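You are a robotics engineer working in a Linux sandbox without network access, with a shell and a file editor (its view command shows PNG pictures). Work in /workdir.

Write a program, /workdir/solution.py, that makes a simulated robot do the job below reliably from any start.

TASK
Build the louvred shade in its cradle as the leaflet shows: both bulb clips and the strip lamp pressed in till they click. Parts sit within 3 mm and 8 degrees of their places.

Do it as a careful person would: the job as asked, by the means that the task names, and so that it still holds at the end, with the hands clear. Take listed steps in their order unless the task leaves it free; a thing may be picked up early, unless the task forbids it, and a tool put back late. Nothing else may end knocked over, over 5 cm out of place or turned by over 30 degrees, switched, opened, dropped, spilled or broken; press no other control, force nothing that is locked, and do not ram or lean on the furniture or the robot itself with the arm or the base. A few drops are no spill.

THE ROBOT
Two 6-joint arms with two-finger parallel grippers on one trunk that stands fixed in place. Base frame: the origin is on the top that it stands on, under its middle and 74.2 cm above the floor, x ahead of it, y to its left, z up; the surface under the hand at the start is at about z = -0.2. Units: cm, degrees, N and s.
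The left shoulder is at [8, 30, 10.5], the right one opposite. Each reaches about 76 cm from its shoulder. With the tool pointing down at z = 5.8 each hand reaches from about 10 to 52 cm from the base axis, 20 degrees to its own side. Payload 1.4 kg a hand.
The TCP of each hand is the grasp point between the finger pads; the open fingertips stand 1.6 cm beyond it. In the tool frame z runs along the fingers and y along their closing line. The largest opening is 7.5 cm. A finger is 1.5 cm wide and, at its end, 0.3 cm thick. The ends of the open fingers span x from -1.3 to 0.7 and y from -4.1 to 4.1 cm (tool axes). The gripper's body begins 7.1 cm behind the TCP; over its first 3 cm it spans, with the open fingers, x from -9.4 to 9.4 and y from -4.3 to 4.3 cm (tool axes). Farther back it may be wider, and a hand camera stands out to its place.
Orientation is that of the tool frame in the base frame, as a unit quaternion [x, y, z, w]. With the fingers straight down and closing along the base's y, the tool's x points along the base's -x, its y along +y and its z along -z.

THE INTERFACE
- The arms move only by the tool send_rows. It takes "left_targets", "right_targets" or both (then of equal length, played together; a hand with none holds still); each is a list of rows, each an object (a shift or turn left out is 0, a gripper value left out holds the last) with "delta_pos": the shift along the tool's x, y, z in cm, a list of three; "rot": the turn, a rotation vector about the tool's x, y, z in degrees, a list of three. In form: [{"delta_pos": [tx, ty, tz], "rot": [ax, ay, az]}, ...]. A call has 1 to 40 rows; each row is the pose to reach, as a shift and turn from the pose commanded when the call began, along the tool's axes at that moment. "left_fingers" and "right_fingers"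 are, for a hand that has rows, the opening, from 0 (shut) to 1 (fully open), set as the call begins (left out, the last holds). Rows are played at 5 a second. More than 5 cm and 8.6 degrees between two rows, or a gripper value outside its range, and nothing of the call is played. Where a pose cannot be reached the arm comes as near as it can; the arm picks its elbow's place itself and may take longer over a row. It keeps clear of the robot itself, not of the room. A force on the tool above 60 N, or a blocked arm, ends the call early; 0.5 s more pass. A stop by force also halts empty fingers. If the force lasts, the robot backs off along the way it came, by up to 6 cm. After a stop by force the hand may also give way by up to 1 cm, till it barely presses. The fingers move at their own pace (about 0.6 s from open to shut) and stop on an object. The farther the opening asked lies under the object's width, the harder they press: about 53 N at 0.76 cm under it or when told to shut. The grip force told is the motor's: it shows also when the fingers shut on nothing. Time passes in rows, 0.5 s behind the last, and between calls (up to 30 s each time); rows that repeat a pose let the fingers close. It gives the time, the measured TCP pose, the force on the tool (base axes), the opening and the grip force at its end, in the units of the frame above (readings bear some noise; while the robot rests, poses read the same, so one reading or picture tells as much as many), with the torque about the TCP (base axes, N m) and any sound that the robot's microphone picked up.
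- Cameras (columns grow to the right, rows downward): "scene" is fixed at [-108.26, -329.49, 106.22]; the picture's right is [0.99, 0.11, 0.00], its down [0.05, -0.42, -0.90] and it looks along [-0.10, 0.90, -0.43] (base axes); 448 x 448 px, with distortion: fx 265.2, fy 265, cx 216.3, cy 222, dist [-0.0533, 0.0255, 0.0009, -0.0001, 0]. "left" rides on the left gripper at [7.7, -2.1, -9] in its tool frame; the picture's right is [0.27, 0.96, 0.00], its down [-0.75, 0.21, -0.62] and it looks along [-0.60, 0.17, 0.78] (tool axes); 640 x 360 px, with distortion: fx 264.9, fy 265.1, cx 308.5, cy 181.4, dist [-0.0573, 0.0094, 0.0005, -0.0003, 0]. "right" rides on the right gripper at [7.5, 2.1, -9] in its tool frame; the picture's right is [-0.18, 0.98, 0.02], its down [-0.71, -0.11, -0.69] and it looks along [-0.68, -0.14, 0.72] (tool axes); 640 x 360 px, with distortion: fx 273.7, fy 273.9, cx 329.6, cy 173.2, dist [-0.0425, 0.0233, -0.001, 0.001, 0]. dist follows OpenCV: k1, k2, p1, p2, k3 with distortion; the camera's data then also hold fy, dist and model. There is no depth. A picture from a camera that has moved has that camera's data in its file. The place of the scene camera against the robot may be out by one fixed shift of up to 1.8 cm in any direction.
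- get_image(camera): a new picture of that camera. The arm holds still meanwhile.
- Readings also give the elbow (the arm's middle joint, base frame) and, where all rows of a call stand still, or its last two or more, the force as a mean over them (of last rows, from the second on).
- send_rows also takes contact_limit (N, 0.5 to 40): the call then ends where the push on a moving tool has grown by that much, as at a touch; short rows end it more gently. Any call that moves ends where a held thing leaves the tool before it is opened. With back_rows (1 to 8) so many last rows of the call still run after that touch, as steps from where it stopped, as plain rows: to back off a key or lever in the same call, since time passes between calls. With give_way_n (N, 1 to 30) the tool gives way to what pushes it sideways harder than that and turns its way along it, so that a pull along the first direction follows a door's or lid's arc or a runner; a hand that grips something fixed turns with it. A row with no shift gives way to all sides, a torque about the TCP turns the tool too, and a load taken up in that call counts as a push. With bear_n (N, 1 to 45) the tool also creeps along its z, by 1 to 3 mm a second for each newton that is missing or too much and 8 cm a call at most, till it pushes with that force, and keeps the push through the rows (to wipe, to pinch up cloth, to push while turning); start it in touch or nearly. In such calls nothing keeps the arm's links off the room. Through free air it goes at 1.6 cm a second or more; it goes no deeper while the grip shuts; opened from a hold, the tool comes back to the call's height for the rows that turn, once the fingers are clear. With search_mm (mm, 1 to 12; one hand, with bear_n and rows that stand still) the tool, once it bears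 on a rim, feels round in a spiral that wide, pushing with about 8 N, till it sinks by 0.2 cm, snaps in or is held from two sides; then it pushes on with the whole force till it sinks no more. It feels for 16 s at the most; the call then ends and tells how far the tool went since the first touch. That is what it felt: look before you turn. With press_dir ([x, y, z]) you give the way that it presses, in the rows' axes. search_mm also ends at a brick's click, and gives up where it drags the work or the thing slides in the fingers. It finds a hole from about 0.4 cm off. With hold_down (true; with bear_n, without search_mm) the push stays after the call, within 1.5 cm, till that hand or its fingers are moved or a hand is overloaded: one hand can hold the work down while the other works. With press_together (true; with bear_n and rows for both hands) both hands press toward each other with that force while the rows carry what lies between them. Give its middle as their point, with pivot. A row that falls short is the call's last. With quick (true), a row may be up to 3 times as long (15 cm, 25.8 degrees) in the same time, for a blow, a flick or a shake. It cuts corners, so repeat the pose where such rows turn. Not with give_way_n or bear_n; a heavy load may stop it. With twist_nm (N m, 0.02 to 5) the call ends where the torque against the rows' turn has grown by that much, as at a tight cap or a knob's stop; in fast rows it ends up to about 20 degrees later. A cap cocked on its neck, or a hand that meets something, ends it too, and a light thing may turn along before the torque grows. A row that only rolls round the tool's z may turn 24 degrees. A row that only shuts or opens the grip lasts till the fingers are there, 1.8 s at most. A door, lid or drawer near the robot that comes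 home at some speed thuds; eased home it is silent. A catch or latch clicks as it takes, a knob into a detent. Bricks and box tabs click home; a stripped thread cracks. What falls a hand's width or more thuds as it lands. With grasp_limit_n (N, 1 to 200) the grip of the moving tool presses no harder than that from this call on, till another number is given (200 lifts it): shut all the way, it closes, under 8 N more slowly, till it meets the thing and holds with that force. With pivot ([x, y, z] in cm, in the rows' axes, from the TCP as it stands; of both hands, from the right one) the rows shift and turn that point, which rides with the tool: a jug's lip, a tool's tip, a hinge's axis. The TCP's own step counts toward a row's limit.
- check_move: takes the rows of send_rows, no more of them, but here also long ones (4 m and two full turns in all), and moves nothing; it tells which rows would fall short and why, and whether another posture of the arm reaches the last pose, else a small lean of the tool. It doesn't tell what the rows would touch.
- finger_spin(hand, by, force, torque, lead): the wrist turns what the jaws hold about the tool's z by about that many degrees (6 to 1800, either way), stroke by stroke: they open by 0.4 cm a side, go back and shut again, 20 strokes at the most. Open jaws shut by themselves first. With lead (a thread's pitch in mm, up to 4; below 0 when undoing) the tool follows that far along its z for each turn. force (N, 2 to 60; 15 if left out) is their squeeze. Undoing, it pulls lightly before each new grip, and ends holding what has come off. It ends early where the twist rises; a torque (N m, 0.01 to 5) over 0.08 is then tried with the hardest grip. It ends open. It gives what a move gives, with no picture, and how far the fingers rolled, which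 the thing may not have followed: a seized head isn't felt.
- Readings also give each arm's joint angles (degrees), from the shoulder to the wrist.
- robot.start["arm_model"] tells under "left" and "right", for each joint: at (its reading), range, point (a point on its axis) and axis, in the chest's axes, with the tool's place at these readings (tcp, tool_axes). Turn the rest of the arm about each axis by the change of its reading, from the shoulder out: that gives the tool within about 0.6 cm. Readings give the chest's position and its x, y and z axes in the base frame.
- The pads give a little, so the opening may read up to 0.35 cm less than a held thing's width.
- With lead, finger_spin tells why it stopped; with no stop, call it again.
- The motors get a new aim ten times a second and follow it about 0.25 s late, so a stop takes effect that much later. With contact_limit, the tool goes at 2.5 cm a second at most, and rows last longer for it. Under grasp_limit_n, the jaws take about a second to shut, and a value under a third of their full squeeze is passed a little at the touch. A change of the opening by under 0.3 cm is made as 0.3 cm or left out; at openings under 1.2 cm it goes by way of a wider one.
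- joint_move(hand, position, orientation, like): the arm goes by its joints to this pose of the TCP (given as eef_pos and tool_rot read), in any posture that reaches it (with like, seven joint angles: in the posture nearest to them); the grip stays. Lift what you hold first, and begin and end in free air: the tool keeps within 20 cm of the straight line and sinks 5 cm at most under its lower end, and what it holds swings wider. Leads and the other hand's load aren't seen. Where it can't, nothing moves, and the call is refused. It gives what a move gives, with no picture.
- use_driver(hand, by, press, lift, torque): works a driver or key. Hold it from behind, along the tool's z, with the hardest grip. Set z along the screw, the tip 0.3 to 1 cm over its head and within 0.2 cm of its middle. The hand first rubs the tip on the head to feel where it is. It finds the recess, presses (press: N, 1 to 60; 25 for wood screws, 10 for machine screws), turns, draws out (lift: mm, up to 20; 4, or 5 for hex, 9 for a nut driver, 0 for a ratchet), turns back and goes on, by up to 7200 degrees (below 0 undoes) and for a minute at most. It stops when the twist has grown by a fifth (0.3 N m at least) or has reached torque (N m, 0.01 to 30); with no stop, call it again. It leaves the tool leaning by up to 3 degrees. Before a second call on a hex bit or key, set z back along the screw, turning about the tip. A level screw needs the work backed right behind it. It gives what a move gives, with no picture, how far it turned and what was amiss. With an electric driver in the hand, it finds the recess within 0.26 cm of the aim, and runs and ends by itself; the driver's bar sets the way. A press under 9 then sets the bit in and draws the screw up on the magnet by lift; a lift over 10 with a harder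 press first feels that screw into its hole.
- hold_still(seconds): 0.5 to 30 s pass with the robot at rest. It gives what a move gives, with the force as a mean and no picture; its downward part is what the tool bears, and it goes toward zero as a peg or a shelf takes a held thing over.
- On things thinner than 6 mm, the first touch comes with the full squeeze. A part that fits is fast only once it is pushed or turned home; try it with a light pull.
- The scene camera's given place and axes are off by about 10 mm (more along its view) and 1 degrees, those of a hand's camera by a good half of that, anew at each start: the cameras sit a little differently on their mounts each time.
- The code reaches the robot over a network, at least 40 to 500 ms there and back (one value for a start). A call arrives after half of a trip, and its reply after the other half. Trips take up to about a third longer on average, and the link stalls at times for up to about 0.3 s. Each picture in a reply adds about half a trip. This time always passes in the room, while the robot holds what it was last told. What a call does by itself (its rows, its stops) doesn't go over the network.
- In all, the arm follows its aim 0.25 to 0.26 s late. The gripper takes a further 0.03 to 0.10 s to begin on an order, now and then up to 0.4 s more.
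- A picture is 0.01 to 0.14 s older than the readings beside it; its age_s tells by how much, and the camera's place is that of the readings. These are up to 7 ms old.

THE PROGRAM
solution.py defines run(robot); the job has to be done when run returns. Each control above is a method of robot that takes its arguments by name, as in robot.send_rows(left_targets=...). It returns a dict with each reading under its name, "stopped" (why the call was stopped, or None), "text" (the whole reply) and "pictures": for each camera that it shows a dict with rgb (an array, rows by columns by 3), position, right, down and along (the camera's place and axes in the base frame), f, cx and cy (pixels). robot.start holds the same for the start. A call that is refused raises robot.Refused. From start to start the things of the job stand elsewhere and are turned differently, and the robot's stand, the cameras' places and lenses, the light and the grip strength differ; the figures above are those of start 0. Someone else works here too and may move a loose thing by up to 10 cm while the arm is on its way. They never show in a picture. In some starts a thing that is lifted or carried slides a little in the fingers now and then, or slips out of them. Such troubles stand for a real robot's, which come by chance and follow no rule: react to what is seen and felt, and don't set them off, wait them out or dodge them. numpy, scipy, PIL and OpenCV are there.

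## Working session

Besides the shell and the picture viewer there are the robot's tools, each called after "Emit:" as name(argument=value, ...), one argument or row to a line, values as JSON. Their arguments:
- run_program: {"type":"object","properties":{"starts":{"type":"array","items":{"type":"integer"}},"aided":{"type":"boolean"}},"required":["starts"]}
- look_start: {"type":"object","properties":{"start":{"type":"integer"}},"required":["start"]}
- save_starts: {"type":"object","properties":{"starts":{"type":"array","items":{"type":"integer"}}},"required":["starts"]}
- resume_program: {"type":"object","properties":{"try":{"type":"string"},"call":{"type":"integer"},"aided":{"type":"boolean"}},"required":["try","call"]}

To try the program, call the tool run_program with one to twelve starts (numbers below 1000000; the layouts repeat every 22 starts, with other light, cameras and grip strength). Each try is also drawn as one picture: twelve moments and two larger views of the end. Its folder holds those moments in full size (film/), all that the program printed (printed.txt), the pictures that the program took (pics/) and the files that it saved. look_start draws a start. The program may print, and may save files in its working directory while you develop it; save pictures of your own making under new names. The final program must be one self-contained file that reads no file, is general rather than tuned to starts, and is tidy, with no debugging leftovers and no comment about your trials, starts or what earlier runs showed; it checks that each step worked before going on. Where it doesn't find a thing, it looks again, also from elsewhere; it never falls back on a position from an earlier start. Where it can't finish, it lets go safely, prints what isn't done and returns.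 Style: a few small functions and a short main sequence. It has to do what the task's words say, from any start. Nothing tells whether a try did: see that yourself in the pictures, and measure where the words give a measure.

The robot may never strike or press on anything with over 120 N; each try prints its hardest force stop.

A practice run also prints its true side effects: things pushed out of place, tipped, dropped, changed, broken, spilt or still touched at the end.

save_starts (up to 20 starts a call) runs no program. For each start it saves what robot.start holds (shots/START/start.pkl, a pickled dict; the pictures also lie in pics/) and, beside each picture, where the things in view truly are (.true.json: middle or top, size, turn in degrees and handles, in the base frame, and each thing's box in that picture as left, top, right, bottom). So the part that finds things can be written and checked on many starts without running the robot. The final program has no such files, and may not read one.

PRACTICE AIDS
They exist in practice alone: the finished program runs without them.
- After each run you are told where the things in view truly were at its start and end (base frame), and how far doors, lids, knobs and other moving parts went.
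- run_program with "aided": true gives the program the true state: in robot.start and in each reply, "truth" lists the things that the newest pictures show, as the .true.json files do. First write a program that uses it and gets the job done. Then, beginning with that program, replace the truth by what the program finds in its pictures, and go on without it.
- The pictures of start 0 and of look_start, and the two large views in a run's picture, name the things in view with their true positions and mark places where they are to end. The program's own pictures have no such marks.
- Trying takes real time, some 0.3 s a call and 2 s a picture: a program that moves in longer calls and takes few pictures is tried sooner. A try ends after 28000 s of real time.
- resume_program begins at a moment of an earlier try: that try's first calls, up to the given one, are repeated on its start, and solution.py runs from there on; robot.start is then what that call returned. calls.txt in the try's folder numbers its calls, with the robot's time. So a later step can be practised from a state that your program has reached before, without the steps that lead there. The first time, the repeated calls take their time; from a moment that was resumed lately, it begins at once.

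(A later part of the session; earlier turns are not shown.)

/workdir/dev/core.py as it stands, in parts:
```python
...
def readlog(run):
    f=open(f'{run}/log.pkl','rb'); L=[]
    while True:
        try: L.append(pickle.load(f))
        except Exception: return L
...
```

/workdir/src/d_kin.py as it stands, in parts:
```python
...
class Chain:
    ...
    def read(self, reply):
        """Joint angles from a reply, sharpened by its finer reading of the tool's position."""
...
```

```bash
cd /workdir && cat src/g_arm.py src/h_calib.py src/i_find.py
```

```text
# ---------------------------------------------------------------- driving the soft joints

FRICTION = np.array([0.45, 0.3, 0.3, 0.85, 0.68, 0.8])    # degrees that an unloaded joint trails its aim
FULL_GAP = 7.5


def rigid(position, axes):
    return pose(position, Rotation.from_matrix(np.transpose(axes)).as_matrix())


class Arm:
    """Moves one arm through true joint angles, aiming ahead by what friction, load and misreading take."""

    def __init__(self, robot, world, side):
        self.robot, self.world, self.side, self.chain = robot, world, side, world.chains[side]
        self.aim = self.chain.read(robot.start)
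        self.bias, self.load = np.zeros(6), None
        self.take_in(robot.start)
        picture = robot.start['pictures'][side]
        camera = rigid(picture['position'], [picture[axis] for axis in ('right', 'down', 'along')])
        world.mounts[side] = inv(self.chain.tool(self.aim)) @ camera

    def take_in(self, reply):
        self.reply, self.reading, self.gap = reply, self.chain.read(reply), reply[self.side + '_finger_gap']
        self.torque = self.chain.weight(self.reading) - STIFFNESS * (self.aim - self.reading)
        self.world.note({**self.world.postures, self.side: (self.reading, self.torque, self.gap)})

    @property
    def q(self):
        return self.reading + self.world.misreading(self.side, self.torque)

    @property
    def tool(self):
        return self.world.pose(self.side)

    def tool_at(self, q):
        return self.world.base(self.side) @ self.chain.tool(q)

    def solve(self, T):
        """Joint angles for tool poses, and how many degrees they keep off the limits."""
        q = self.chain.solve(inv(self.world.base(self.side)) @ T)
        return q, self.room(q)

    def room(self, q):
        q = q - self.world.misreading(self.side, 0)
        return np.minimum(q - LOWEST, HIGHEST - q).min(-1)

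    def aim_for(self, q, way, push):
        """What to command so that the joints slide to q in the sense `way`, bearing down with push (N)."""
        weight = self.chain.weight(q)
        bear = -push * np.degrees(self.chain.screws(q, self.chain.tool(q)[:3, 3])[2]) / 100
        lead = way * FRICTION + (0.195 * way * abs(weight - bear) + bear - 0.045 * weight) / STIFFNESS + self.bias
        aim = q - self.world.misreading(self.side, weight - STIFFNESS * lead) + lead
        return np.clip(aim, LOWEST - 1.5, HIGHEST + 1.5)

    def follow(self, path, pushes=(), gap=None, free=True):
        """Passes through the joint angles of path, then bears down with each of the pushes in turn."""
        aims, last = [], self.q
        for q in path:
            way = np.tanh((q - last) / 0.05)
            aims += [self.aim_for(at, way, 0) for at in ([q] if aims else [last, q])]
            last = q
        aims += [self.aim_for(last, way, push) for push in pushes]
        self.play(aims + aims[-1:] * 2, gap)
        if free and not self.reply['stopped']:
            miss = last - self.q
            self.bias = self.bias + miss * np.where(abs(miss) > 0.4, 0.8, 0.3)

    def play(self, aims, gap=None):
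        """Sends the aims as rows. If the robot stops the call, the aim is set anew where the arm stands."""
        steps = [self.aim]
        for aim in aims:
            count = int(np.abs(aim - steps[-1]).max() / 7) + 1
            while not self.fits_rows(np.linspace(steps[-1], aim, count + 1)):
                count += 1 + count // 4
            steps += list(np.linspace(steps[-1], aim, count + 1)[1:])
        fingers = {} if gap is None else {self.side + '_fingers': float(np.clip(gap / FULL_GAP, 0, 1))}
        for i in range(1, len(steps), 40):
            back = inv(self.chain.tool(self.aim))
            moves = [untwist(back @ self.chain.tool(q)).tolist() for q in steps[i:i + 40]]
            rows = [{'delta_pos': move[:3], 'rot': move[3:]} for move in moves]
            self.aim = steps[i:i + 40][-1]
            self.take_in(self.robot.send_rows(**{self.side + '_targets': rows}, **fingers))

    def fits_rows(self, aims):
        poses = [self.chain.tool(q) for q in aims]
        moves = [inv(a) @ b for a, b in zip(poses, poses[1:])]
        return all(norm(T[:3, 3]) < 4.5 and np.trace(T) > 2 + 2 * np.cos(np.radians(8.2)) for T in moves)

    def look(self):
        picture = self.robot.get_image(camera=self.side)['pictures'][self.side]
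        return View(self.side, picture, self.world.postures)


# ---------------------------------------------------------------- calibration from overlapping pictures

def beside_hand(world, view, margin):
    """Mask of the pixels that stay margin pixels clear of the camera's own hand."""
    w, h = view.size // 8
    uv = np.mgrid[:h, :w][::-1].reshape(2, -1).T * 8 + 3.5
    points = apply(world.pose(view), 30 * view.rays(np.clip(uv, 6, view.size - 7)))
    seen = world.in_sight(view, points, solids=world.jaws[view.side]).reshape(h, w).astype(np.uint8)
    return cv2.erode(cv2.resize(seen, tuple(view.size)), np.ones((2 * margin + 1,) * 2))


def features(world, view):
    grey = np.uint8(255 * (cv2.cvtColor(view.rgb, cv2.COLOR_RGB2GRAY) / 255) ** 0.6)
    sift = cv2.SIFT_create(800, contrastThreshold=0.012, edgeThreshold=8, enable_precise_upscale=True)
    keys, looks = sift.detectAndCompute(grey, beside_hand(world, view, 12))
    if len(keys) < 10:
        return None
    return view.rays(np.array([k.pt for k in keys])), np.sqrt(looks / looks.sum(1, keepdims=True))


def match(world, views, found):
    """The overlap of two views, if enough of their features agree."""
    (a, looks_a), (b, looks_b) = found
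    A, B = (world.pose(v) for v in views)
    baseline = A[:3, 3] - B[:3, 3]
    skew = cross(a @ A[:3, :3].T, baseline).astype(np.float32) @ (B[:3, :3] @ b.T).astype(np.float32)
    alike = (looks_a @ looks_b.T) * (abs(skew) < 2 + 0.15 * norm(baseline))
    i, j = np.arange(len(a)), alike.argmax(1)
    best, mutual = alike[i, j], alike.argmax(0)[j] == i
    alike[i, j] = 0
    good = mutual & (best > 0.85) & (1 - best < 0.62 * (1 - alike.max(1))) & (norm(a - b[j]) > 0.04)
    a, b = a[good], b[j[good]]
    if len(a) < 12:
        return None
    agree = cv2.findEssentialMat(a[:, :2] / a[:, 2:], b[:, :2] / b[:, 2:], np.eye(3), cv2.USAC_MAGSAC, 0.99, 0.004)[1]
    if agree is not None and agree.sum() >= max(11, 0.4 * len(a)):
        return Overlap(views, [rays[agree.ravel() > 0] for rays in (a, b)])


def calibrate(world, views):
    """Finds the errors of arms and cameras. Returns the overlaps between the views."""
    found = {v: f for v in views if (f := features(world, v))}
    overlaps = [o for pair in itertools.combinations(found, 2) if (o := match(world, pair, [found[v] for v in pair]))]
    world.adjust(views, lambda blur: overlaps, (30, 10, 3, 1))
    for side in SIDES:
        own = [v for v in views if v.side == side]
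        world.fit(own[1:7:2], world.jaws[side][:2], (8, 4, 2, 1.2))
        white = np.median([np.median(v.rgb[beside_hand(world, v, 0) == 0], 0) for v in own], 0)
        for view in own:
            view.grey = view.grey * white / white.mean()
    return overlaps


def meeting_points(world, overlap):
    A, B = (world.pose(v) for v in overlap.views)
    a, b, baseline = overlap.rays[0] @ A[:3, :3].T, overlap.rays[1] @ B[:3, :3].T, B[:3, 3] - A[:3, 3]
    n = cross(a, b)
    distance = np.sum(cross(baseline, b) * n, 1) / norm(n) ** 2
    return (A[:3, 3] + a * distance[:, None])[(abs(unit(n) @ baseline) < 0.2) & (norm(n) > 0.15) & (distance > 0)]


def easel_pose(world, overlaps):
    """The foot of the steep slope on which most features lie: the leaflet."""
    points = np.vstack([meeting_points(world, o) for o in overlaps])
    points, votes = points[points[:, 2] > 2], []
    for yaw in range(-180, 1):
        feet = np.sort(apply(turn('z', -yaw), points) @ [0, 1, -0.73])
        count = np.searchsorted(feet, feet + 0.3) - np.searchsorted(feet, feet - 0.3)
        votes.append((count.max(), yaw, feet[count.argmax()]))
    _, yaw, foot = max(votes)
    return turn('z', yaw) @ shift(y=foot)


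# ---------------------------------------------------------------- finding things

DIRECTIONS, LEVEL = 12, 0.4
FOUND = 0.25    # the likeness from which a thing counts as seen
ON_TABLE = np.array([0.4, 0.4, 0.15, 1.5, 1.5, 4])


def edge_pixels(world, view):
    """The picture's edges beside the hand: rays to them and to a pixel along them, and their clearness."""
    gx, gy = (cv2.Sobel(view.colour, cv2.CV_16S, *d) for d in ((1, 0), (0, 1)))
    free = beside_hand(world, view, 5)
    v, u = np.nonzero(cv2.Canny(gx, gy, 16 * view.grain, 24 * view.grain, L2gradient=True) & free)
    slopes = np.stack([gx[v, u], gy[v, u]], -1) / 8
    slope = slopes[np.arange(len(u)), norm(slopes).argmax(1)]
    uv = np.c_[u, v].astype(float)
    clear = norm(slope) ** 2 / (norm(slope) ** 2 + (3 * view.grain) ** 2)
    return view.rays(uv), view.rays(uv + unit(slope)[:, ::-1] * [1, -1]), clear, free


class Chart:
    """The level edges that many views agree on, by height, direction and place above a patch of table."""

    def __init__(self, world, views, low, high, cell):
        self.low, self.cell, self.maps = np.array(low), cell, {}
        self.cells = tuple(np.ceil((np.array(high) - low) / cell).astype(int))
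        self.cameras, columns = [], []
        for view in views:
            view.edges = view.edges or edge_pixels(world, view)
            C = world.pose(view)
            a, b = (rays @ C[:3, :3].T for rays in view.edges[:2])
            steep = a[:, 2] < -0.35
            lean, run = -a[steep, :2] / a[steep, 2:], (a[:, :2] / a[:, 2:] - b[:, :2] / b[:, 2:])[steep]
            direction = np.round(np.arctan2(run[:, 1], run[:, 0]) * DIRECTIONS / np.pi) % DIRECTIONS
            weight = (view.edges[2] * a[:, 2] ** 2)[steep] * norm(run)
            columns.append(np.c_[np.tile(C[:3, 3], (len(lean), 1)), lean, direction, weight])
            self.cameras.append((view, C))
        self.edges = np.vstack(columns).astype(np.float32)

    def cover(self, z):
        """How well each place at that height is seen."""
        coarse = np.array(self.cells) // 6 + 1
        xy = self.low + (np.moveaxis(np.indices(coarse), 0, -1) + 0.5) * self.cell * self.cells / coarse
        points, total = np.dstack([xy, np.full(coarse, z)]), 0
        for view, C in self.cameras:
            local = apply(inv(C), points)
            total += sample(view.edges[3], view.pixels(local)) * view.shows(local) * ((C[2, 3] - z) / norm(local)) ** 2
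        return cv2.resize(total.astype(np.float32), self.cells[::-1])

    def level(self, index):
        if index not in self.maps:
            drop = self.edges[:, 2] - index * LEVEL
            at = np.round((self.edges[:, :2] + self.edges[:, 3:5] * drop[:, None] - self.low) / self.cell).astype(int)
            on = np.all((at >= 0) & (at < self.cells), 1)
            flat = np.ravel_multi_index((self.edges[on, 5].astype(int), *at[on].T), (DIRECTIONS, *self.cells))
            lines = np.bincount(flat, self.edges[on, 6] * drop[on] / self.cell, DIRECTIONS * np.prod(self.cells))
            lines = lines.reshape(-1, *self.cells).astype(np.float32) / (self.cover(index * LEVEL) + 0.7)
            lines += 0.5 * (np.roll(lines, 1, 0) + np.roll(lines, -1, 0))
            ridges = [np.minimum(cv2.GaussianBlur(m, (0, 0), 0.8), 0.4) - cv2.GaussianBlur(m, (0, 0), 3) for m in lines]
            self.maps[index] = np.int8(np.clip(np.round(250 * np.array(ridges)), -127, 127))
        return self.maps[index]

    def scores(self, points, tangents):
        """How well edge points fit when shifted to each place."""
        at = np.round(points / [self.cell, self.cell, LEVEL]).astype(int)
        direction = np.round(np.arctan2(tangents[:, 1], tangents[:, 0]) * DIRECTIONS / np.pi).astype(int) % DIRECTIONS
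        pad, (w, h) = abs(at[:, :2]).max(), self.cells
        total = np.zeros((w + 2 * pad, h + 2 * pad), np.int16)
        for (x, y, z), d in zip(at, direction):
            total[pad - x:pad - x + w, pad - y:pad - y + h] += self.level(z)[d]
        return total[pad:pad + w, pad:pad + h] / np.float32(90 * len(at))

    def search(self, shape, rests, scales):
        """The best fits of a shape that lies in one of the rests, as (score, pose, scale), best first."""
        best, which, tried = np.zeros(self.cells, np.float32), np.zeros(self.cells, int), []
        for rest in rests:
            points, tangents = level_edges(shape, rest)
            step = min(15, 130 * self.cell / norm(points[:, :2]).max())
            span = 180 if abs(rest[2, 2]) > 0.999 else 360
            for scale, yaw in itertools.product(scales, np.arange(0, span, step)):
                T = turn('z', yaw)
                score = self.scores(apply(T, points) * scale, apply(T, tangents))
                which[score > best] = len(tried)
                best = np.maximum(best, score)
                tried.append((T @ pose(rest[:3, 3] * scale, rest[:3, :3]), scale))
        peaks = np.argwhere((best == cv2.dilate(best, np.ones((7, 7)))) & (best > 0.04))
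        return [(best[x, y], shift(*(self.low + self.cell * np.array([x, y]))) @ tried[which[x, y]][0],
                 tried[which[x, y]][1]) for x, y in peaks[np.argsort(-best[tuple(peaks.T)])[:400]]]


def level_edges(shape, rest):
    """A sample of the level edge points of a lying shape, each as likely as it is to be seen from above."""
    seen = []
    for eye in apply(inv(rest), np.vstack([circle(0, 0, 33, 8, 3), circle(0, 0, 33, 20, 7)])):
        i = shape.facing(eye)
        i = i[abs(shape.tangents[i] @ rest[2, :3]) < 0.45]
        seen.append(i[~shape.hides(eye, shape.points[i], -0.02)])
    i = np.sort(np.concatenate(seen))
    i = i[np.linspace(0, len(i) - 1, min(160, len(i) // 15)).astype(int)]
    return apply(rest, shape.points[i]), shape.tangents[i] @ rest[:3, :3].T


def tint(world, views, body):
    """How warm (red against blue) the body's place looks, and how light against the rest of the pictures."""
    shape, colours = body.shape, [np.zeros((0, 3))]
    blend = np.random.default_rng(0).dirichlet(np.full(len(shape.solids[0]), 0.3), 25)
    points = apply(world.pose(body), blend @ shape.solids[0] * world.size(body))
    for view in views:
        seen = points[world.in_sight(view, points, solids=world.jaws[view.side])]
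        if len(seen):
            colours.append(sample(view.rgb, view.pixels(apply(inv(world.pose(view)), seen))) / view.grey)
    colours = np.vstack(colours)
    if len(colours) < 8:
        return 0, 0
    return np.median((colours[:, 0] - colours[:, 2]) / (colours.sum(1) + 0.05)), np.percentile(colours.mean(1), 70)


def clash(world, body, ignore=()):
    """How deep the body lies inside another."""
    points = apply(world.pose(body), body.shape.skin * world.size(body))
    return max((-other.shape.clearance(apply(inv(world.pose(other)), points) / world.size(other), 0)
                for other in world.located() if other not in (body, *ignore)), default=0)


def best_views(world, views, body, count):
    points = apply(world.pose(body), body.shape.skin[::len(body.shape.skin) // 20] * world.size(body))
    worth = {v: world.in_sight(v, points, solids=world.jaws[v.side]).mean() ** 2
             / norm(world.pose(v)[:3, 3] - points.mean(0)) for v in views}
    return sorted((v for v in views if worth[v]), key=worth.get)[-count:]


def likeness(world, views, body):
    """The support of the body's edges; nothing if its colour is wrong or it lies inside something."""
    warmth, lightness = tint(world, views, body)
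    kind = body.kind
    if kind.warmth[0] < warmth < kind.warmth[1] and kind.lightness[0] < lightness < kind.lightness[1]:
        return world.support(views, body) * (clash(world, body) < 0.35)
    return 0


def choose(world, body, views, guesses, spread, tries=6):
    """Fits the body from each plausible guess (pose, scale) and keeps the best. Returns its likeness."""
    start, results = world.save(), []
    for T, scale in guesses:
        world.restore(start)
        body.size = scale if body.size else None
        world.put(body, None, T, spread)
        near = clash(world, body) < 0.35 and best_views(world, views, body, 7)
        if near and likeness(world, near, body):
            world.fit(near, [body])
            results.append((likeness(world, near, body), world.save()))
            if len(results) == tries:
                break
    score, state = max(results, key=lambda r: r[0], default=(0, start))
    world.restore(state if score > FOUND else start)
    return score
```

```bash
cd /workdir && cat dev/core.py dev/rec.py dev/s5.py dev/t3.py dev/fake.py dev/show.py; ls tries | tail -20
```

```text
import sys,pickle,time,glob,os; sys.path.insert(0,'/workdir/dev')
os.environ.setdefault('OPENBLAS_NUM_THREADS','1')
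from show import *
for f in sorted(glob.glob('/workdir/src/*.py')): exec(compile(open(f).read(),f,'exec'))
np.set_printoptions(precision=2,suppress=True,linewidth=200)
def overlay(world,view,things=None,z=2,g=0.6,crop=None):
    im=cv2.resize(bright(view.rgb,g),None,fx=z,fy=z,interpolation=cv2.INTER_CUBIC); U=[]
    for t in things or world.solids():
        o=Outline(world,view,t,6); U.append(o.uv)
        for (u,v),m in zip(o.uv,o.marks()):
            cv2.circle(im,(int((u+.5)*z),int((v+.5)*z)),1 if z>1.5 else 0,(0,255,0) if m>0.3 else (255,0,255),-1)
    if crop:
        U=np.vstack(U); c=(U.max(0)+U.min(0))/2 if len(U) else view.size/2
        x,y=np.clip(c*z-np.array(crop)/2,0,np.array(im.shape[1::-1])-crop).astype(int); im=im[y:y+crop[1],x:x+crop[0]]
    return im
def campose(p): return pose(p['position'],Rotation.from_matrix(np.array([p['right'],p['down'],p['along']]).T).as_matrix())
import json
def readlog(run):
    f=open(f'{run}/log.pkl','rb'); L=[]
    while True:
        try: L.append(pickle.load(f))
        except Exception: return L
def getpic(run,L,n,side):
    p=dict(L[n][2]['pictures'][side]); k=sum(side in e[2]['pictures'] for e in L[:n]); fs=sorted(glob.glob(f'{run}/pics/*_{side}.png'),key=lambda f:int(os.path.basename(f).split('_')[0])); p['rgb']=cv2.imread(fs[k])[...,::-1].copy(); return p
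class Dummy: pass
def load_survey(run):
    L=readlog(run); r=Dummy(); r.start=L[0][2]; W=World(); A={s:Arm(r,W,s) for s in SIDES}
    ns=[0,0]+[n for n,e in enumerate(L) if e[0]=='get_image']
    V=[View(s,getpic(run,L,n,s),po) for n,(s,po) in zip(ns,pickle.load(open(f'{run}/views.pkl','rb')))]
    return W,V,A


import pickle as _pk, time as _tm
cv2.setNumThreads(1)
np.set_printoptions(precision=2, suppress=True, linewidth=200)
class Recorder:
    def __init__(s, robot):
        s.r = robot; s.start = robot.start; s.Refused = robot.Refused; s.f = open('log.pkl', 'wb'); s.n = 0; s.log('start', {}, s.start)
    def log(s, name, kw, r):
        r = dict(r); r['pictures'] = {k: {a: b for a, b in p.items() if a != 'rgb'} for k, p in (r.get('pictures') or {}).items()}
        _pk.dump((name, kw, r), s.f); s.f.flush()
    def __getattr__(s, name):
        if name.startswith('__'): raise AttributeError(name)
        def call(**kw):
            r = getattr(s.r, name)(**kw); s.n += 1; s.log(name, kw, r); return r
        return call
PARK = (5, -25, 120, 78, 0, 0)
SURVEY = [(10, -5, 105, 72, 0, 0), (22, -5, 105, 58, 15, 35), (55, 0, 100, 72, 0, 55), (45, -10, 118, 55, -15, 0), (35, 5, 95, 75, 20, -35),
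  (75, 8, 88, 85, 38, -90), (55, 12, 84, 80, 30, -80), (35, 6, 90, 85, 38, -100), (30, -18, 116, 85, 38, -90), (60, -18, 122, 80, 45, -90),
  (0, -20, 118, 85, -38, 90), (30, -15, 113, 85, -45, 90), (48, 10, 86, 85, -38, 80), (27, 14, 82, 78, -30, 105), (3, 8, 88, 85, -38, 90)]
def run(robot):
    robot = Recorder(robot)
    W = World(); A = {s: Arm(robot, W, s) for s in SIDES}; out = []
    m = lambda a, q: np.array(q) * [a.chain.sign, 1, 1, 1, a.chain.sign, a.chain.sign]
    out += [(s, W.postures) for s in SIDES]
    for a in A.values():
        a.follow([m(a, PARK)], free=False)
        T = a.chain.tool(a.aim); q0 = a.reading
        a.take_in(robot.joint_move(hand=a.side, position=T[:3, 3].tolist(), orientation=Rotation.from_matrix(T[:3, :3]).as_quat().tolist(), like=a.reply[a.side + '_joint angles']))
    for a in A.values():
        for i, q in enumerate(SURVEY):
            a.follow([m(a, q)], gap=7.5 if i < 2 else 3 if i < 4 else 0)
            if a.reply['stopped']: print('STOP', i, a.reply['text'][:300])
            v = a.look(); out.append((a.side, v.postures))
        a.follow([m(a, PARK)]); print(a.bias)
    _pk.dump(out, open('views.pkl', 'wb'))
exec(open('dev/core.py').read())
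ims=[]
_l=likeness
def likeness(w,v,b):
    r=_l(w,v,b); LOG.append((r,w.middle(b),tint(w,v,b))); return r
for run in sys.argv[1:]:
    W,V,A=load_survey('runs/'+run); ov=calibrate(W,V); t=time.time()
    for k,T in ((EASEL,easel_pose(W,ov)),(FEET,np.eye(4))):
        b=W.add(k); b.size=1; W.put(b,None,T,np.full(6,.001))
    print(untwist(easel_pose(W,ov)))
    ch=Chart(W,V,(0,-65),(70,85),0.3); B=[]
    def find(k,sc=None,sp=ON_TABLE):
        global LOG; LOG=[]; t=time.time()
        b=W.add(k); b.size=1 if k is PACKET else None
        r=ch.search(k.shape,k.rests,sc or [W.scale])
        if k is CRADLE: W.x[0]=r[0][2]
        s=choose(W,b,V,[x[1:] for x in r],sp)
        print(k.name,f'{time.time()-t:.1f}s {s:.2f} scale {W.scale:.3f}',len(LOG),' | '.join(f'{a:.2f} {p[0]:.0f},{p[1]:.0f},{p[2]:.1f} w{c[0]:.2f} l{c[1]:.1f}' for a,p,c in sorted(LOG,key=lambda x:-x[0])[:4]))
        if s>FOUND: B.append(b)
    flat=np.array([.4,.4,.01,.03,.03,3])
    find(CRADLE,(.94,.98,1.02,1.06),flat); W.fit(V,B); find(FULL_RACK,None,flat)
    ch=Chart(W,V,(0,-65),(70,85),0.3)
    find(TROUGH); find(REFLECTOR); find(LAMP); find(PACKET,(.94,1,1.06))
    ch=Chart(W,V,(0,-55),(60,55),0.17)
    for i in range(3): find(CLIP)
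    print(untwist(W.pose(W.stand)))
    ims+=[overlay(W,V[i],B,z=1) for i in (6,25,29)]
montage(ims,'pics/m.png',3,.8)
import runpy,pickle,sys,os,numpy as np
os.makedirs('/tmp/fk',exist_ok=True); os.chdir('/tmp/fk')
st=pickle.load(open('/workdir/shots/0/start.pkl','rb'))
class R:
    start=st; Refused=KeyError
    def __getattr__(s,n):
        def f(**k):
            for v in k.values():
                if isinstance(v,list) and isinstance(v[0],dict): print(len(v),end=' ')
            return st
        return f
runpy.run_path('/workdir/solution.py')['run'](R())
import numpy as np, cv2
def bright(rgb,g=0.6):
    return (255*(rgb/255.)**g).astype(np.uint8)
def montage(ims,out,cols=4,sc=1.0,labels=None,flip=True):
    T=[]
    for i,im in enumerate(ims):
        if flip: im=im[::-1,::-1]
        im=np.ascontiguousarray(cv2.resize(np.ascontiguousarray(im),None,fx=sc,fy=sc,interpolation=cv2.INTER_AREA if sc<1 else cv2.INTER_CUBIC))
        cv2.putText(im,str(labels[i] if labels is not None else i),(3,14),0,0.5,(255,255,0),1)
        T.append(im)
    h=max(t.shape[0] for t in T); w=max(t.shape[1] for t in T)
    W=np.zeros((h*((len(T)+cols-1)//cols),w*cols,3),np.uint8)
    for i,t in enumerate(T): W[i//cols*h:i//cols*h+t.shape[0],i%cols*w:i%cols*w+t.shape[1]]=t
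    cv2.imwrite(out,W[...,::-1])
def undist(p):
    K=np.array([[p['f'],0,p['cx']],[0,p['fy'],p['cy']],[0,0,1]])
    return cv2.undistort(p['rgb'],K,np.array(p['dist']))
def gridcrop(im,x,y,w,h,z,step=20):
    o=cv2.resize(np.ascontiguousarray(im[y:y+h,x:x+w]),None,fx=z,fy=z,interpolation=cv2.INTER_CUBIC)
    for u in range((x+step-1)//step*step,x+w,step):
        cv2.putText(o,str(u),(int((u-x+.5)*z)-10,o.shape[0]-3),0,0.35,(0,255,255),1)
        for v in range((y+step-1)//step*step,y+h,step):
            cv2.circle(o,(int((u-x+.5)*z),int((v-y+.5)*z)),1,(0,255,255),-1)
    for v in range((y+step-1)//step*step,y+h,step): cv2.putText(o,str(v),(0,int((v-y+.5)*z)+3),0,0.35,(0,255,255),1)
    return ols: cannot access 'tries': No such file or directory
```

```bash
cd /workdir && ls runs runs/010_start5 | head -60; ls shots; cat shots/0/pics/*scene*.true.json | head -c 2500; ls shots/0/pics; cat runs/010_start5/calls.txt | head -5
```

```text
runs:
002_start1
003_start0
004_start0
005_start0
006_start0
008_start21
009_start0
009_start1
009_start2
009_start22
010_start14
010_start21
010_start5

runs/010_start5:
calls.txt
film
film.png
log.pkl
pics
printed.txt
solution.py
views.pkl
0
1
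10
11
12
13
14
15
16
17
18
19
2
20
21
22
26
3
33
34
36
4
5
6
7
8
9
{"time_s": 0.0, "things": [{"name": "slotted trough", "centre": [27.1, 20.4, 2.5], "size": [27.3, 8.2, 5.5], "yaw": 53.0, "tilt": 0, "foot_top_z": [-0.2, 5.2], "box": [339, 181, 347, 191]}, {"name": "brass louvre", "centre": [34.6, -26.3, 1.6], "size": [0.2, 9.2, 2.8], "yaw": 5.0, "tilt": 3, "foot_top_z": [0.1, 3.0]}, {"name": "brass louvre", "centre": [37.6, -26.0, 1.6], "size": [0.2, 9.2, 2.8], "yaw": 5.0, "tilt": 3, "foot_top_z": [0.1, 3.0]}, {"name": "brass louvre", "centre": [40.6, -25.8, 1.6], "size": [0.2, 9.2, 2.8], "yaw": 5.0, "tilt": 3, "foot_top_z": [0.1, 3.0]}, {"name": "brass louvre", "centre": [43.5, -25.5, 1.6], "size": [0.2, 9.2, 2.8], "yaw": 5.0, "tilt": 3, "foot_top_z": [0.1, 3.0]}, {"name": "brass louvre", "centre": [46.4, -25.3, 1.6], "size": [0.2, 9.2, 2.8], "yaw": 5.0, "tilt": 3, "foot_top_z": [0.1, 3.0]}, {"name": "brass louvre", "centre": [49.2, -25.1, 1.6], "size": [0.2, 9.2, 2.8], "yaw": 5.0, "tilt": 3, "foot_top_z": [0.1, 3.0]}, {"name": "walnut end cheek", "centre": [31.7, -26.5, 3.4], "size": [0.8, 9.2, 6.4], "yaw": 5.0, "tilt": 0, "foot_top_z": [0.1, 6.6], "box": [361, 194, 366, 201]}, {"name": "walnut end cheek", "centre": [52.2, -24.8, 3.4], "size": [0.8, 9.2, 6.4], "yaw": 5.0, "tilt": 0, "foot_top_z": [0.1, 6.6], "box": [378, 194, 384, 201]}, {"name": "bulb clip", "centre": [39.5, -36.1, 0.6], "size": [1.8, 2.7, 2.8], "yaw": 39.0, "tilt": 90, "foot_top_z": [-0.2, 1.5]}, {"name": "strip lamp", "centre": [47.8, 1.9, 1.9], "size": [22.7, 2.4, 2.4], "yaw": -85.0, "tilt": 5, "foot_top_z": [0.6, 3.3], "box": [363, 188, 373, 195]}, {"name": "dimmer packet", "centre": [29.0, -39.8, 1.1], "size": [9.3, 4.5, 2.8], "yaw": -47.0, "tilt": 0, "foot_top_z": [-0.2, 2.5], "box": [360, 201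, 370, 206]}, {"name": "white spares box inner wall", "centre": [41.5, -52.7, -0.1], "handles": [[42.1, -51.3, -0.1]], "moves": "turns", "axis": [0.93, -0.36, 0.0], "pivot": [40.7, -54.9, -0.1], "now": 0.0, "shut_open": [90.0, 0.0], "box": [371, 207, 392, 211]}, {"name": "white spares box wall top", "centre": [40.6, -55.2, -0.1], "moves": "turns", "axis": [0.93, -0.36, 0.0], "pivot": [40.5, -55.5, -0.1], "now": 0.0, "shut_open": [90.0, 0.0]}, {"name": "white spares box front wall", "centre": [39.7, -57.7, -0.1], "moves": "turns", "axis": [0.93, -0.36, 0.0], "pivot": [38.8, -59.9, -0.1], "now": -0.0, "shut_open": [90.0, 0.0], "box": [371, 209, 394, 214]}, {"name": "leaflet", "centre": [61.2, 3.8, 13.0], "size": [42.0, 19.3, 26.5], "yaw": -85.0, "tilt": 0, "f000_left.json
000_left.png
000_left.true.json
000_right.json
000_right.png
000_right.true.json
000_scene.json
000_scene.png
000_scene.true.json
1 2.7 s send_rows
2 3.6 s joint_move
3 6.6 s send_rows
4 7.6 s joint_move
5 9.6 s send_rows
```

View /workdir/pics/m.png

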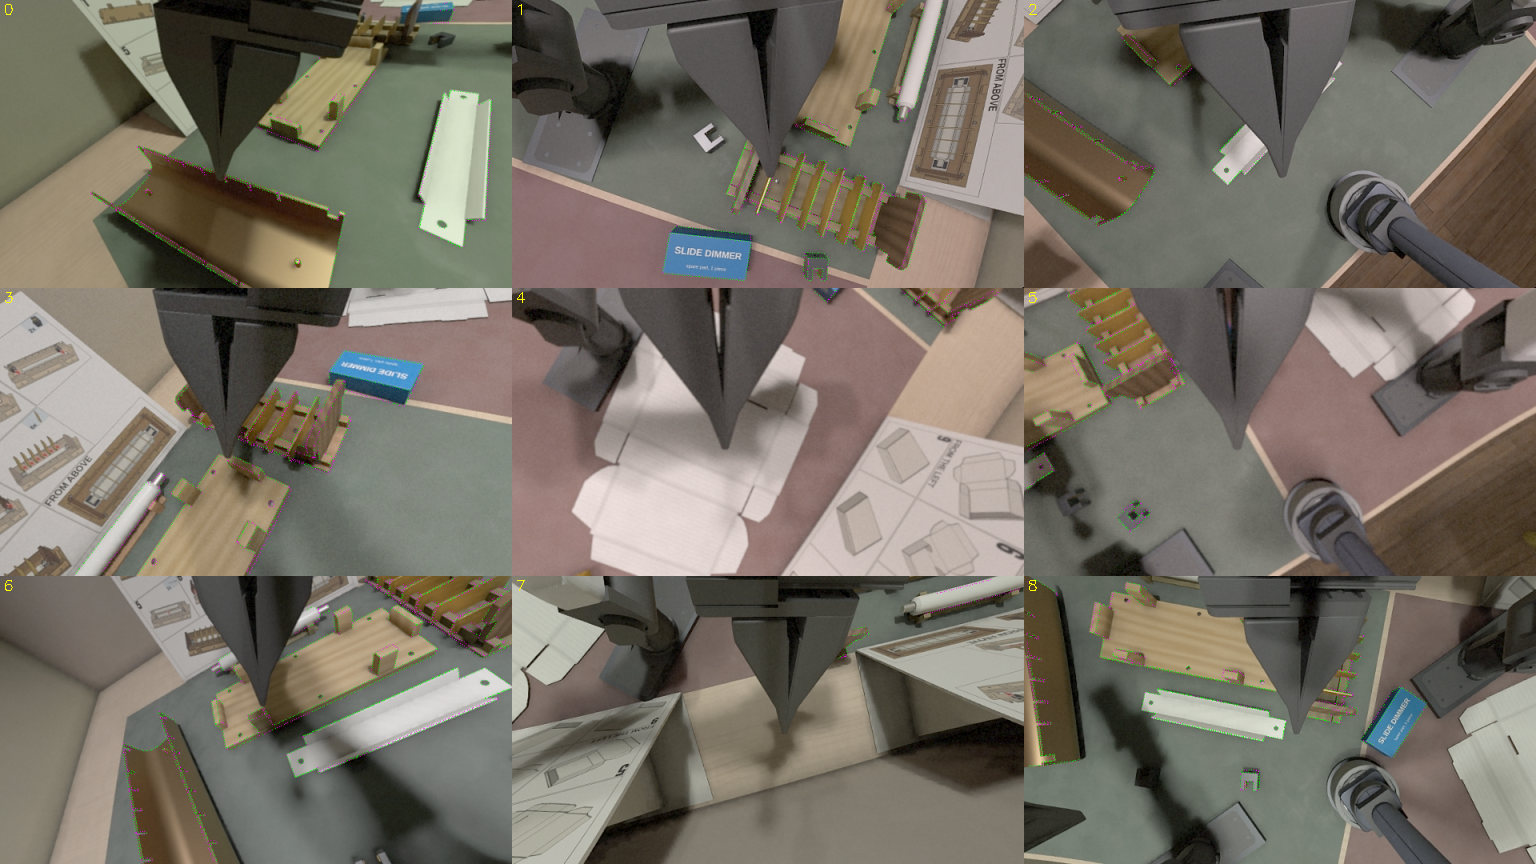

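```bash
cd /workdir && python - <<'E'
import json,glob,numpy as np
for s in range(22):
    T={}
    for f in glob.glob(f'shots/{s}/pics/*.true.json'):
        for t in json.load(open(f))['things']: T[(t['name'],tuple(t.get('centre') or t.get('top')))]=t
    if s==0: print(set(k[0] for k in T))
    r=lambda c:min(np.hypot(c[0]-6,c[1]-30),np.hypot(c[0]-6,c[1]+30))
    print(s,' '.join(f"{k[0].split()[-1][:4]}({k[1][0]:.0f},{k[1][1]:.0f} y{t.get('yaw',0):.0f} r{r(k[1]):.0f})" for k,t in sorted(T.items()) if any(w in k[0] for w in('cheek','clip','lamp','cradle'))))
E
python - <<'E'
exec(open('/workdir/dev/core.py').read())
L=readlog('/workdir/runs/010_start5'); print(L[5][2]['text']); print(L[5][2].keys()); print(L[6][2].keys()); print([ (t['name'],t.get('centre')) for t in L[20][2]['truth']]); print(L[20][2]['truth'][0])
E
cat runs/010_start*/printed.txt | cut -c1-200
```

```text
{'strip lamp', 'slotted trough', 'walnut end cheek', 'dimmer packet', 'white spares box wall top', 'bulb clip', 'brass louvre', 'white spares box inner wall', 'leaflet', 'white spares box front wall'}
0 clip(40,-36 y39 r34) lamp(48,2 y-85 r50) chee(32,-26 y5 r26) chee(52,-25 y5 r46)
1 lamp(49,2 y-84 r51) chee(34,-26 y6 r28) chee(53,-24 y6 r47)
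2 lamp(50,-2 y-89 r53) chee(33,-29 y1 r27) chee(52,-28 y1 r46)
3 clip(36,-40 y60 r32) lamp(45,-2 y-88 r47) chee(27,-30 y2 r21) chee(48,-29 y2 r42)
4 lamp(45,4 y-83 r47) chee(32,-29 y3 r26) chee(54,-28 y3 r48)
5 clip(42,-44 y133 r38) lamp(50,-8 y-95 r49) chee(29,-34 y-5 r23) chee(50,-36 y-5 r45)
6 lamp(47,7 y-83 r47) chee(32,-25 y7 r26) chee(54,-22 y7 r49)
7 clip(46,-19 y55 r41) lamp(49,-4 y-92 r51) chee(31,-30 y-2 r25) chee(50,-31 y-2 r45)
8 clip(18,-26 y66 r12) clip(46,-3 y-135 r48) lamp(50,-2 y-90 r52) chee(31,-29 y0 r25) chee(52,-29 y0 r46)
9 lamp(45,-0 y-86 r49) chee(28,-28 y4 r23) chee(50,-27 y4 r44)
10 clip(45,-24 y169 r39) lamp(50,-4 y-89 r51) chee(31,-31 y1 r25) chee(53,-31 y1 r47)
11 clip(45,-23 y98 r39) lamp(49,14 y90 r46) chee(29,-32 y-6 r23) chee(50,-34 y-6 r44)
12 
13 clip(46,-13 y122 r44) lamp(48,2 y-85 r50) chee(52,-24 y5 r47)
14 lamp(53,35 y-95 r47) chee(31,10 y-5 r32) chee(53,8 y-5 r52)
15 lamp(43,-6 y-93 r44) chee(23,-32 y-3 r17) chee(45,-33 y-3 r39)
16 lamp(49,-2 y-88 r51) chee(31,-28 y3 r25) chee(52,-28 y2 r46)
17 clip(47,-20 y123 r42) lamp(49,-3 y-90 r51) chee(30,-30 y0 r24) chee(52,-30 y0 r46)
18 clip(40,-42 y43 r36) lamp(50,-6 y-93 r50) chee(30,-31 y-3 r24) chee(51,-33 y-3 r45)
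19 clip(50,-18 y158 r45) lamp(50,-1 y-87 r53) chee(33,-28 y3 r27) chee(54,-28 y3 r48)
20 clip(23,4 y-123 r32) clip(27,0 y141 r36) lamp(43,39 y-83 r38) chee(28,11 y3 r29) chee(48,12 y7 r45)
21 lamp(48,3 y-136 r50) chee(15,-2 y-46 r29) chee(31,-18 y-46 r27)
clock: 9.6
left_eef_pos: [29.96, 25.64, 14.22]
left_tool_rot: [0.095, 0.992, -0.009, 0.083]
left_wrist_force: [-3.9, 1.5, -3.1]
left_mean force: [-2.83, 0.96, -2.42]
left_ft_torque: [0.06, 0.02, 0.01]
left_finger_gap: 7.51
left_grip_force: 0.0
left_joint angles: [10.3, -5.4, 0.0, 104.9, 70.9, 89.8, -0.6]
left_elbow: [5.5, 30.11, 36.8]
right_eef_pos: [20.64, -28.64, 14.08]
right_tool_rot: [-0.045, 0.996, 0.004, 0.074]
right_wrist_force: [2.1, -0.5, 2.6]
right_mean force: [1.68, -0.94, 2.19]
right_ft_torque: [0.11, 0.09, -0.05]
right_finger_gap: 7.51
right_grip_force: 0.0
right_joint angles: [5.1, -25.5, 0.0, 119.8, 77.3, 89.8, -0.1]
right_elbow: [-3.32, -30.81, 34.31]
left joints allow a turn about the tool's z of: [120.0, -120.0]
chest position: [0.02, -0.01, 10.49]
chest axes: [[1.0, 0.0, 0.0], [0.0, 1.0, 0.0], [0.0, 0.0, 1.0]]
dict_keys(['stopped', 'text', 'clock', 'left_eef_pos', 'left_tool_rot', 'left_wrist_force', 'left_mean force', 'left_ft_torque', 'left_finger_gap', 'left_grip_force', 'left_joint angles', 'left_elbow', 'right_eef_pos', 'right_tool_rot', 'right_wrist_force', 'right_mean force', 'right_ft_torque', 'right_finger_gap', 'right_grip_force', 'right_joint angles', 'right_elbow', "left joints allow a turn about the tool's z of", 'chest position', 'chest axes', 'truth', 'pictures'])
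dict_keys(['stopped', 'text', 'taken', 'truth', 'pictures'])
[('slotted trough', [40.6, 21.7, 2.7]), ('brass louvre', [35.0, -34.3, 1.7]), ('brass louvre', [38.0, -34.6, 1.7]), ('brass louvre', [40.9, -34.8, 1.7]), ('brass louvre', [44.2, -35.1, 1.7]), ('brass louvre', [47.1, -35.3, 1.7]), ('walnut end cheek', [28.8, -33.8, 3.6]), ('walnut end cheek', [50.2, -35.6, 3.6]), ('bulb clip', [41.8, -44.1, 0.8]), ('strip lamp', [49.7, -8.4, 2.1]), ('dimmer packet', [27.1, -45.2, 1.3]), ('white spares box inner wall', [28.7, -56.6, 0.0]), ('white spares box front wall', [28.1, -61.8, 0.0]), ('white spares box left front ear', [41.0, -63.2, 0.0]), ('leaflet', [63.5, -9.5, 13.1])]
{'name': 'slotted trough', 'centre': [40.6, 21.7, 2.7], 'size': [28.7, 8.6, 5.7], 'yaw': -172.0, 'tilt': 0, 'foot_top_z': [-0.2, 5.6]}
[-0.14  0.15 -0.06  0.05 -0.04 -0.14]
[-0.21  0.29 -0.33  0.52 -0.01 -0.03]
[ 0.55 -0.17 -0.    0.2   0.05  0.27]
[-0.24  0.17 -0.35  0.56 -0.1  -0.5 ]
[-0.06  0.24  0.1   0.16 -0.01  0.15]
[ 0.1   0.11  0.17 -0.09  0.23 -0.2 ]
```

Emit:
run_program(
  starts=[5],
  aided=true,
)

```text
start 5: the program ran to its end; ended at 229 s after 116 calls; force stops 0; side effects: the hand isn't clear of tr trough; picture: runs/011_start5/film.png
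truly, at the start (base frame, cm): slotted trough middle [40.6, 21.7, 2.7], turned -172.0 degrees; brass louvre middle [35.0, -34.3, 1.7], turned -5.0 degrees; brass louvre middle [38.0, -34.6, 1.7], turned -5.0 degrees; brass louvre middle [40.9, -34.8, 1.7], turned -5.0 degrees; brass louvre middle [44.2, -35.1, 1.7], turned -5.0 degrees; brass louvre middle [47.1, -35.3, 1.7], turned -5.0 degrees; walnut end cheek middle [28.8, -33.8, 3.6], turned -5.0 degrees; walnut end cheek middle [50.2, -35.6, 3.6], turned -5.0 degrees; bulb clip middle [41.8, -44.1, 0.8], turned 133.0 degrees; strip lamp middle [49.7, -8.4, 2.1], turned -95.0 degrees; dimmer packet middle [27.1, -45.2, 1.3], turned 7.0 degrees; leaflet middle [63.5, -9.5, 13.1], turned -95.0 degrees; white spares box inner wall middle [28.7, -56.6, 0.0], turned to 0.0 degrees (shut 90.0, open 0.0); white spares box left front ear middle [41.0, -63.2, 0.0], turned to -0.0 degrees (shut 90.0, open 0.0); white spares box front wall middle [28.1, -61.8, 0.0], turned to -0.0 degrees (shut 90.0, open 0.0)
truly, at the end (base frame, cm): slotted trough middle [38.0, -10.5, 3.9], turned 85.0 degrees; reflector strip middle [38.0, -10.4, 2.1], turned 85.0 degrees; brass louvre middle [31.7, -34.1, 1.7], turned -5.0 degrees; brass louvre middle [35.0, -34.3, 1.7], turned -5.0 degrees; brass louvre middle [38.0, -34.6, 1.7], turned -5.0 degrees; brass louvre middle [40.9, -34.8, 1.7], turned -5.0 degrees; brass louvre middle [44.2, -35.1, 1.7], turned -5.0 degrees; brass louvre middle [47.1, -35.3, 1.7], turned -5.0 degrees; walnut end cheek middle [28.8, -33.8, 3.6], turned -5.0 degrees; walnut end cheek middle [50.2, -35.6, 3.6], turned -5.0 degrees; bulb clip middle [22.6, -31.2, 0.8], turned -71.0 degrees; strip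 lamp middle [49.7, -8.4, 2.1], turned -95.0 degrees; leaflet middle [63.5, -9.5, 13.1], turned -95.0 degrees; dimmer packet middle [27.1, -45.2, 1.3], turned 7.0 degrees
truly, parts that move: white spares box inner wall turns from 90 (shut) to 0 (open) degrees: 0 at the start, 0 to 0 on the way, 0 at the end; white spares box left front ear turns from 90 (shut) to 0 (open) degrees: -0 at the start, -0 to -0 on the way, -0 at the end; white spares box front wall turns from 90 (shut) to 0 (open) degrees: -0 at the start, -0 to -0 on the way, -0 at the end; white spares box wall top turns from 90 (shut) to 0 (open) degrees: 0 at the start, 0 to 0 on the way, 0 at the end; white spares box back wall turns from 90 (shut) to 0 (open) degrees: -0 at the start, -0 to -0 on the way, -0 at the end; white spares box right front ear turns from 90 (shut) to 0 (open) degrees: -0 at the start, -0 to -0 on the way, -0 at the end
end of the test
```

```bash
cd /workdir && cat runs/011_start5/log.txt; ls -la runs/011_start5
```

```text
66 cradle [38.74 -10.77 -0.00 -0.0 0.0 -94.7] 1.02
66 scan 1 [1.10 2.54 5.33]
68 find rack 0.42 [40.32 -34.99 3.55]
68 find trough 0.48 [41.44 21.38 2.78]
68 find reflector 0.68 [19.61 -2.07 0.71]
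68 find lamp 0.65 [50.69 -8.67 2.09]
68 find packet 0.85 [27.80 -45.57 1.21]
68 find clip 0.65 [42.52 -44.44 0.82]
68 find clip 0.54 [23.44 -31.41 0.83]
68 === 0 trough cpu 23
68 plan trough left 26.56 2.30
71   view trough [0.26 0.42] []
71 seen [0.01 0.18 -0.14 0.3 0.2 0.1]
73   view trough [0.41 0.39] []
75 grip [-0.06 -0.08 0.01 0.2 -0.3 -0.1] 0.30 0.31
77   view trough [0.48 0.46] []
77 in hand [0.01 0.04 0.02 -0.1 0.3 0.2] 
79   view trough [0.42 0.40] [0.62]
79 in hand [-0.01 0.01 0.01 0.2 0.0 -0.1] [0.61 0.70 3.68 2.1 -2.2 0.8]
81   view trough [0.45 0.43] [0.69]
81 in hand [0.00 -0.00 -0.00 0.1 0.0 -0.0] [-0.36 -0.06 4.04 -0.8 0.9 -0.7]
82 above [-0.15 -0.01 3.58 -0.2 0.4 -0.3]
83 down [0.04 0.06 0.15 0.1 -0.1 -0.3] T[37.9, -10.5, 4.0] 85.0 0
84   view trough [0.48 0.45] [0.63]
84 in hand [-0.00 -0.00 -0.02 -0.1 0.2 0.0] [0.11 0.02 0.11 0.1 -0.3 -0.2]
88   view trough [0.45 0.43] [0.60]
88 check [0.08 0.05 0.11 0.4 -0.2 -0.3] T[37.9, -10.5, 3.9] 85.0 0
88 === 1 reflector cpu 24
88 plan reflector right 19.76 6.98
91   view reflector [0.53 0.51] []
91 seen [0.03 0.16 0.12 -1.6 -0.0 0.4]
93   view reflector [0.47 0.45] []
95 grip [-0.00 -0.24 -0.06 0.4 -0.0 0.1] 4.89 5.09
97   view reflector [0.42 0.40] []
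97 in hand [-0.34 -0.09 0.04 1.1 0.5 -0.2] 
99   view reflector [0.35 0.33] [0.35 0.52]
99 in hand [-0.32 0.01 0.12 -0.1 0.5 -0.1] [0.17 0.72 6.10 -0.1 -0.6 -1.7]
101   view reflector [0.36 0.34] [0.48 0.54]
101 in hand [0.18 0.00 -0.07 0.5 -0.3 0.1] [-0.16 -0.01 2.09 0.9 1.0 0.8]
102 above [0.08 -0.30 1.18 -0.7 -0.3 0.4]
103 down [0.03 -0.13 1.19 -0.2 -0.1 0.3] T(0.51 -0.15 1.37 y0 t2)
105   view reflector [0.36 0.35] [0.57 0.56]
105 in hand [0.13 -0.00 -0.04 -0.0 0.1 -0.0] [0.07 -0.04 1.80 0.1 0.1 0.4]
106 above [-0.04 -0.20 1.14 -0.4 -0.3 0.6]
107 down [-0.12 -0.18 1.16 -0.2 -0.1 0.6] T(0.32 -0.27 1.37 y1 t3)
109   view reflector [0.37 0.35] [0.60 0.58]
109 in hand [0.06 -0.00 -0.04 0.1 -0.0 -0.0] [-0.04 -0.12 1.77 -0.1 -0.0 0.6]
110 above [-0.12 0.05 1.36 0.1 0.0 0.3]
111 down [-0.12 0.04 0.69 0.0 0.0 0.4] T(0.01 -0.10 0.87 y0 t3)
112   view reflector [0.34 0.32] [0.62 0.59]
112 in hand [0.00 0.06 0.14 0.5 -0.3 -0.2] [-0.24 -0.03 0.58 0.5 0.5 0.5]
116   view reflector [0.41 0.39] [0.53]
116 check [-0.36 0.03 -0.19 -2.1 -0.2 0.4] T(-0.11 -0.01 0.07 y0 t0)
116 END cpu 26
total 12584
drwxr-xr-x  4 agent agent    4096 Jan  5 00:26 .
drwxr-xr-x 16 agent agent    4096 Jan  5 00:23 ..
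-rw-r--r--  1 agent agent    2384 Jan  1  1970 calls.txt
-rw-r--r--  1 agent agent 4929160 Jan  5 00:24 ck0_68.pkl
-rw-r--r--  1 agent agent 4929309 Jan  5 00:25 ck1_88.pkl
drwxr-xr-x  2 agent agent    4096 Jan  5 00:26 film
-rw-r--r--  1 agent agent  867670 Jan  1  1970 film.png
-rw-r--r--  1 agent agent  450756 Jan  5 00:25 log.pkl
-rw-r--r--  1 agent agent    2519 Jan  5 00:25 log.txt
-rw-r--r--  1 agent agent 1585868 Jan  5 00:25 looks.pkl
drwxr-xr-x  2 agent agent    4096 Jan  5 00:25 pics
-rw-r--r--  1 agent agent      16 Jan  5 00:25 printed.txt
-rw-r--r--  1 agent agent   80799 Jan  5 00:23 solution.py
```

```bash
cd /workdir && python dev/v.py 011_start5 93 97 99 101 109 116 z=1.5 cols=2
```

```text
(no output)
```

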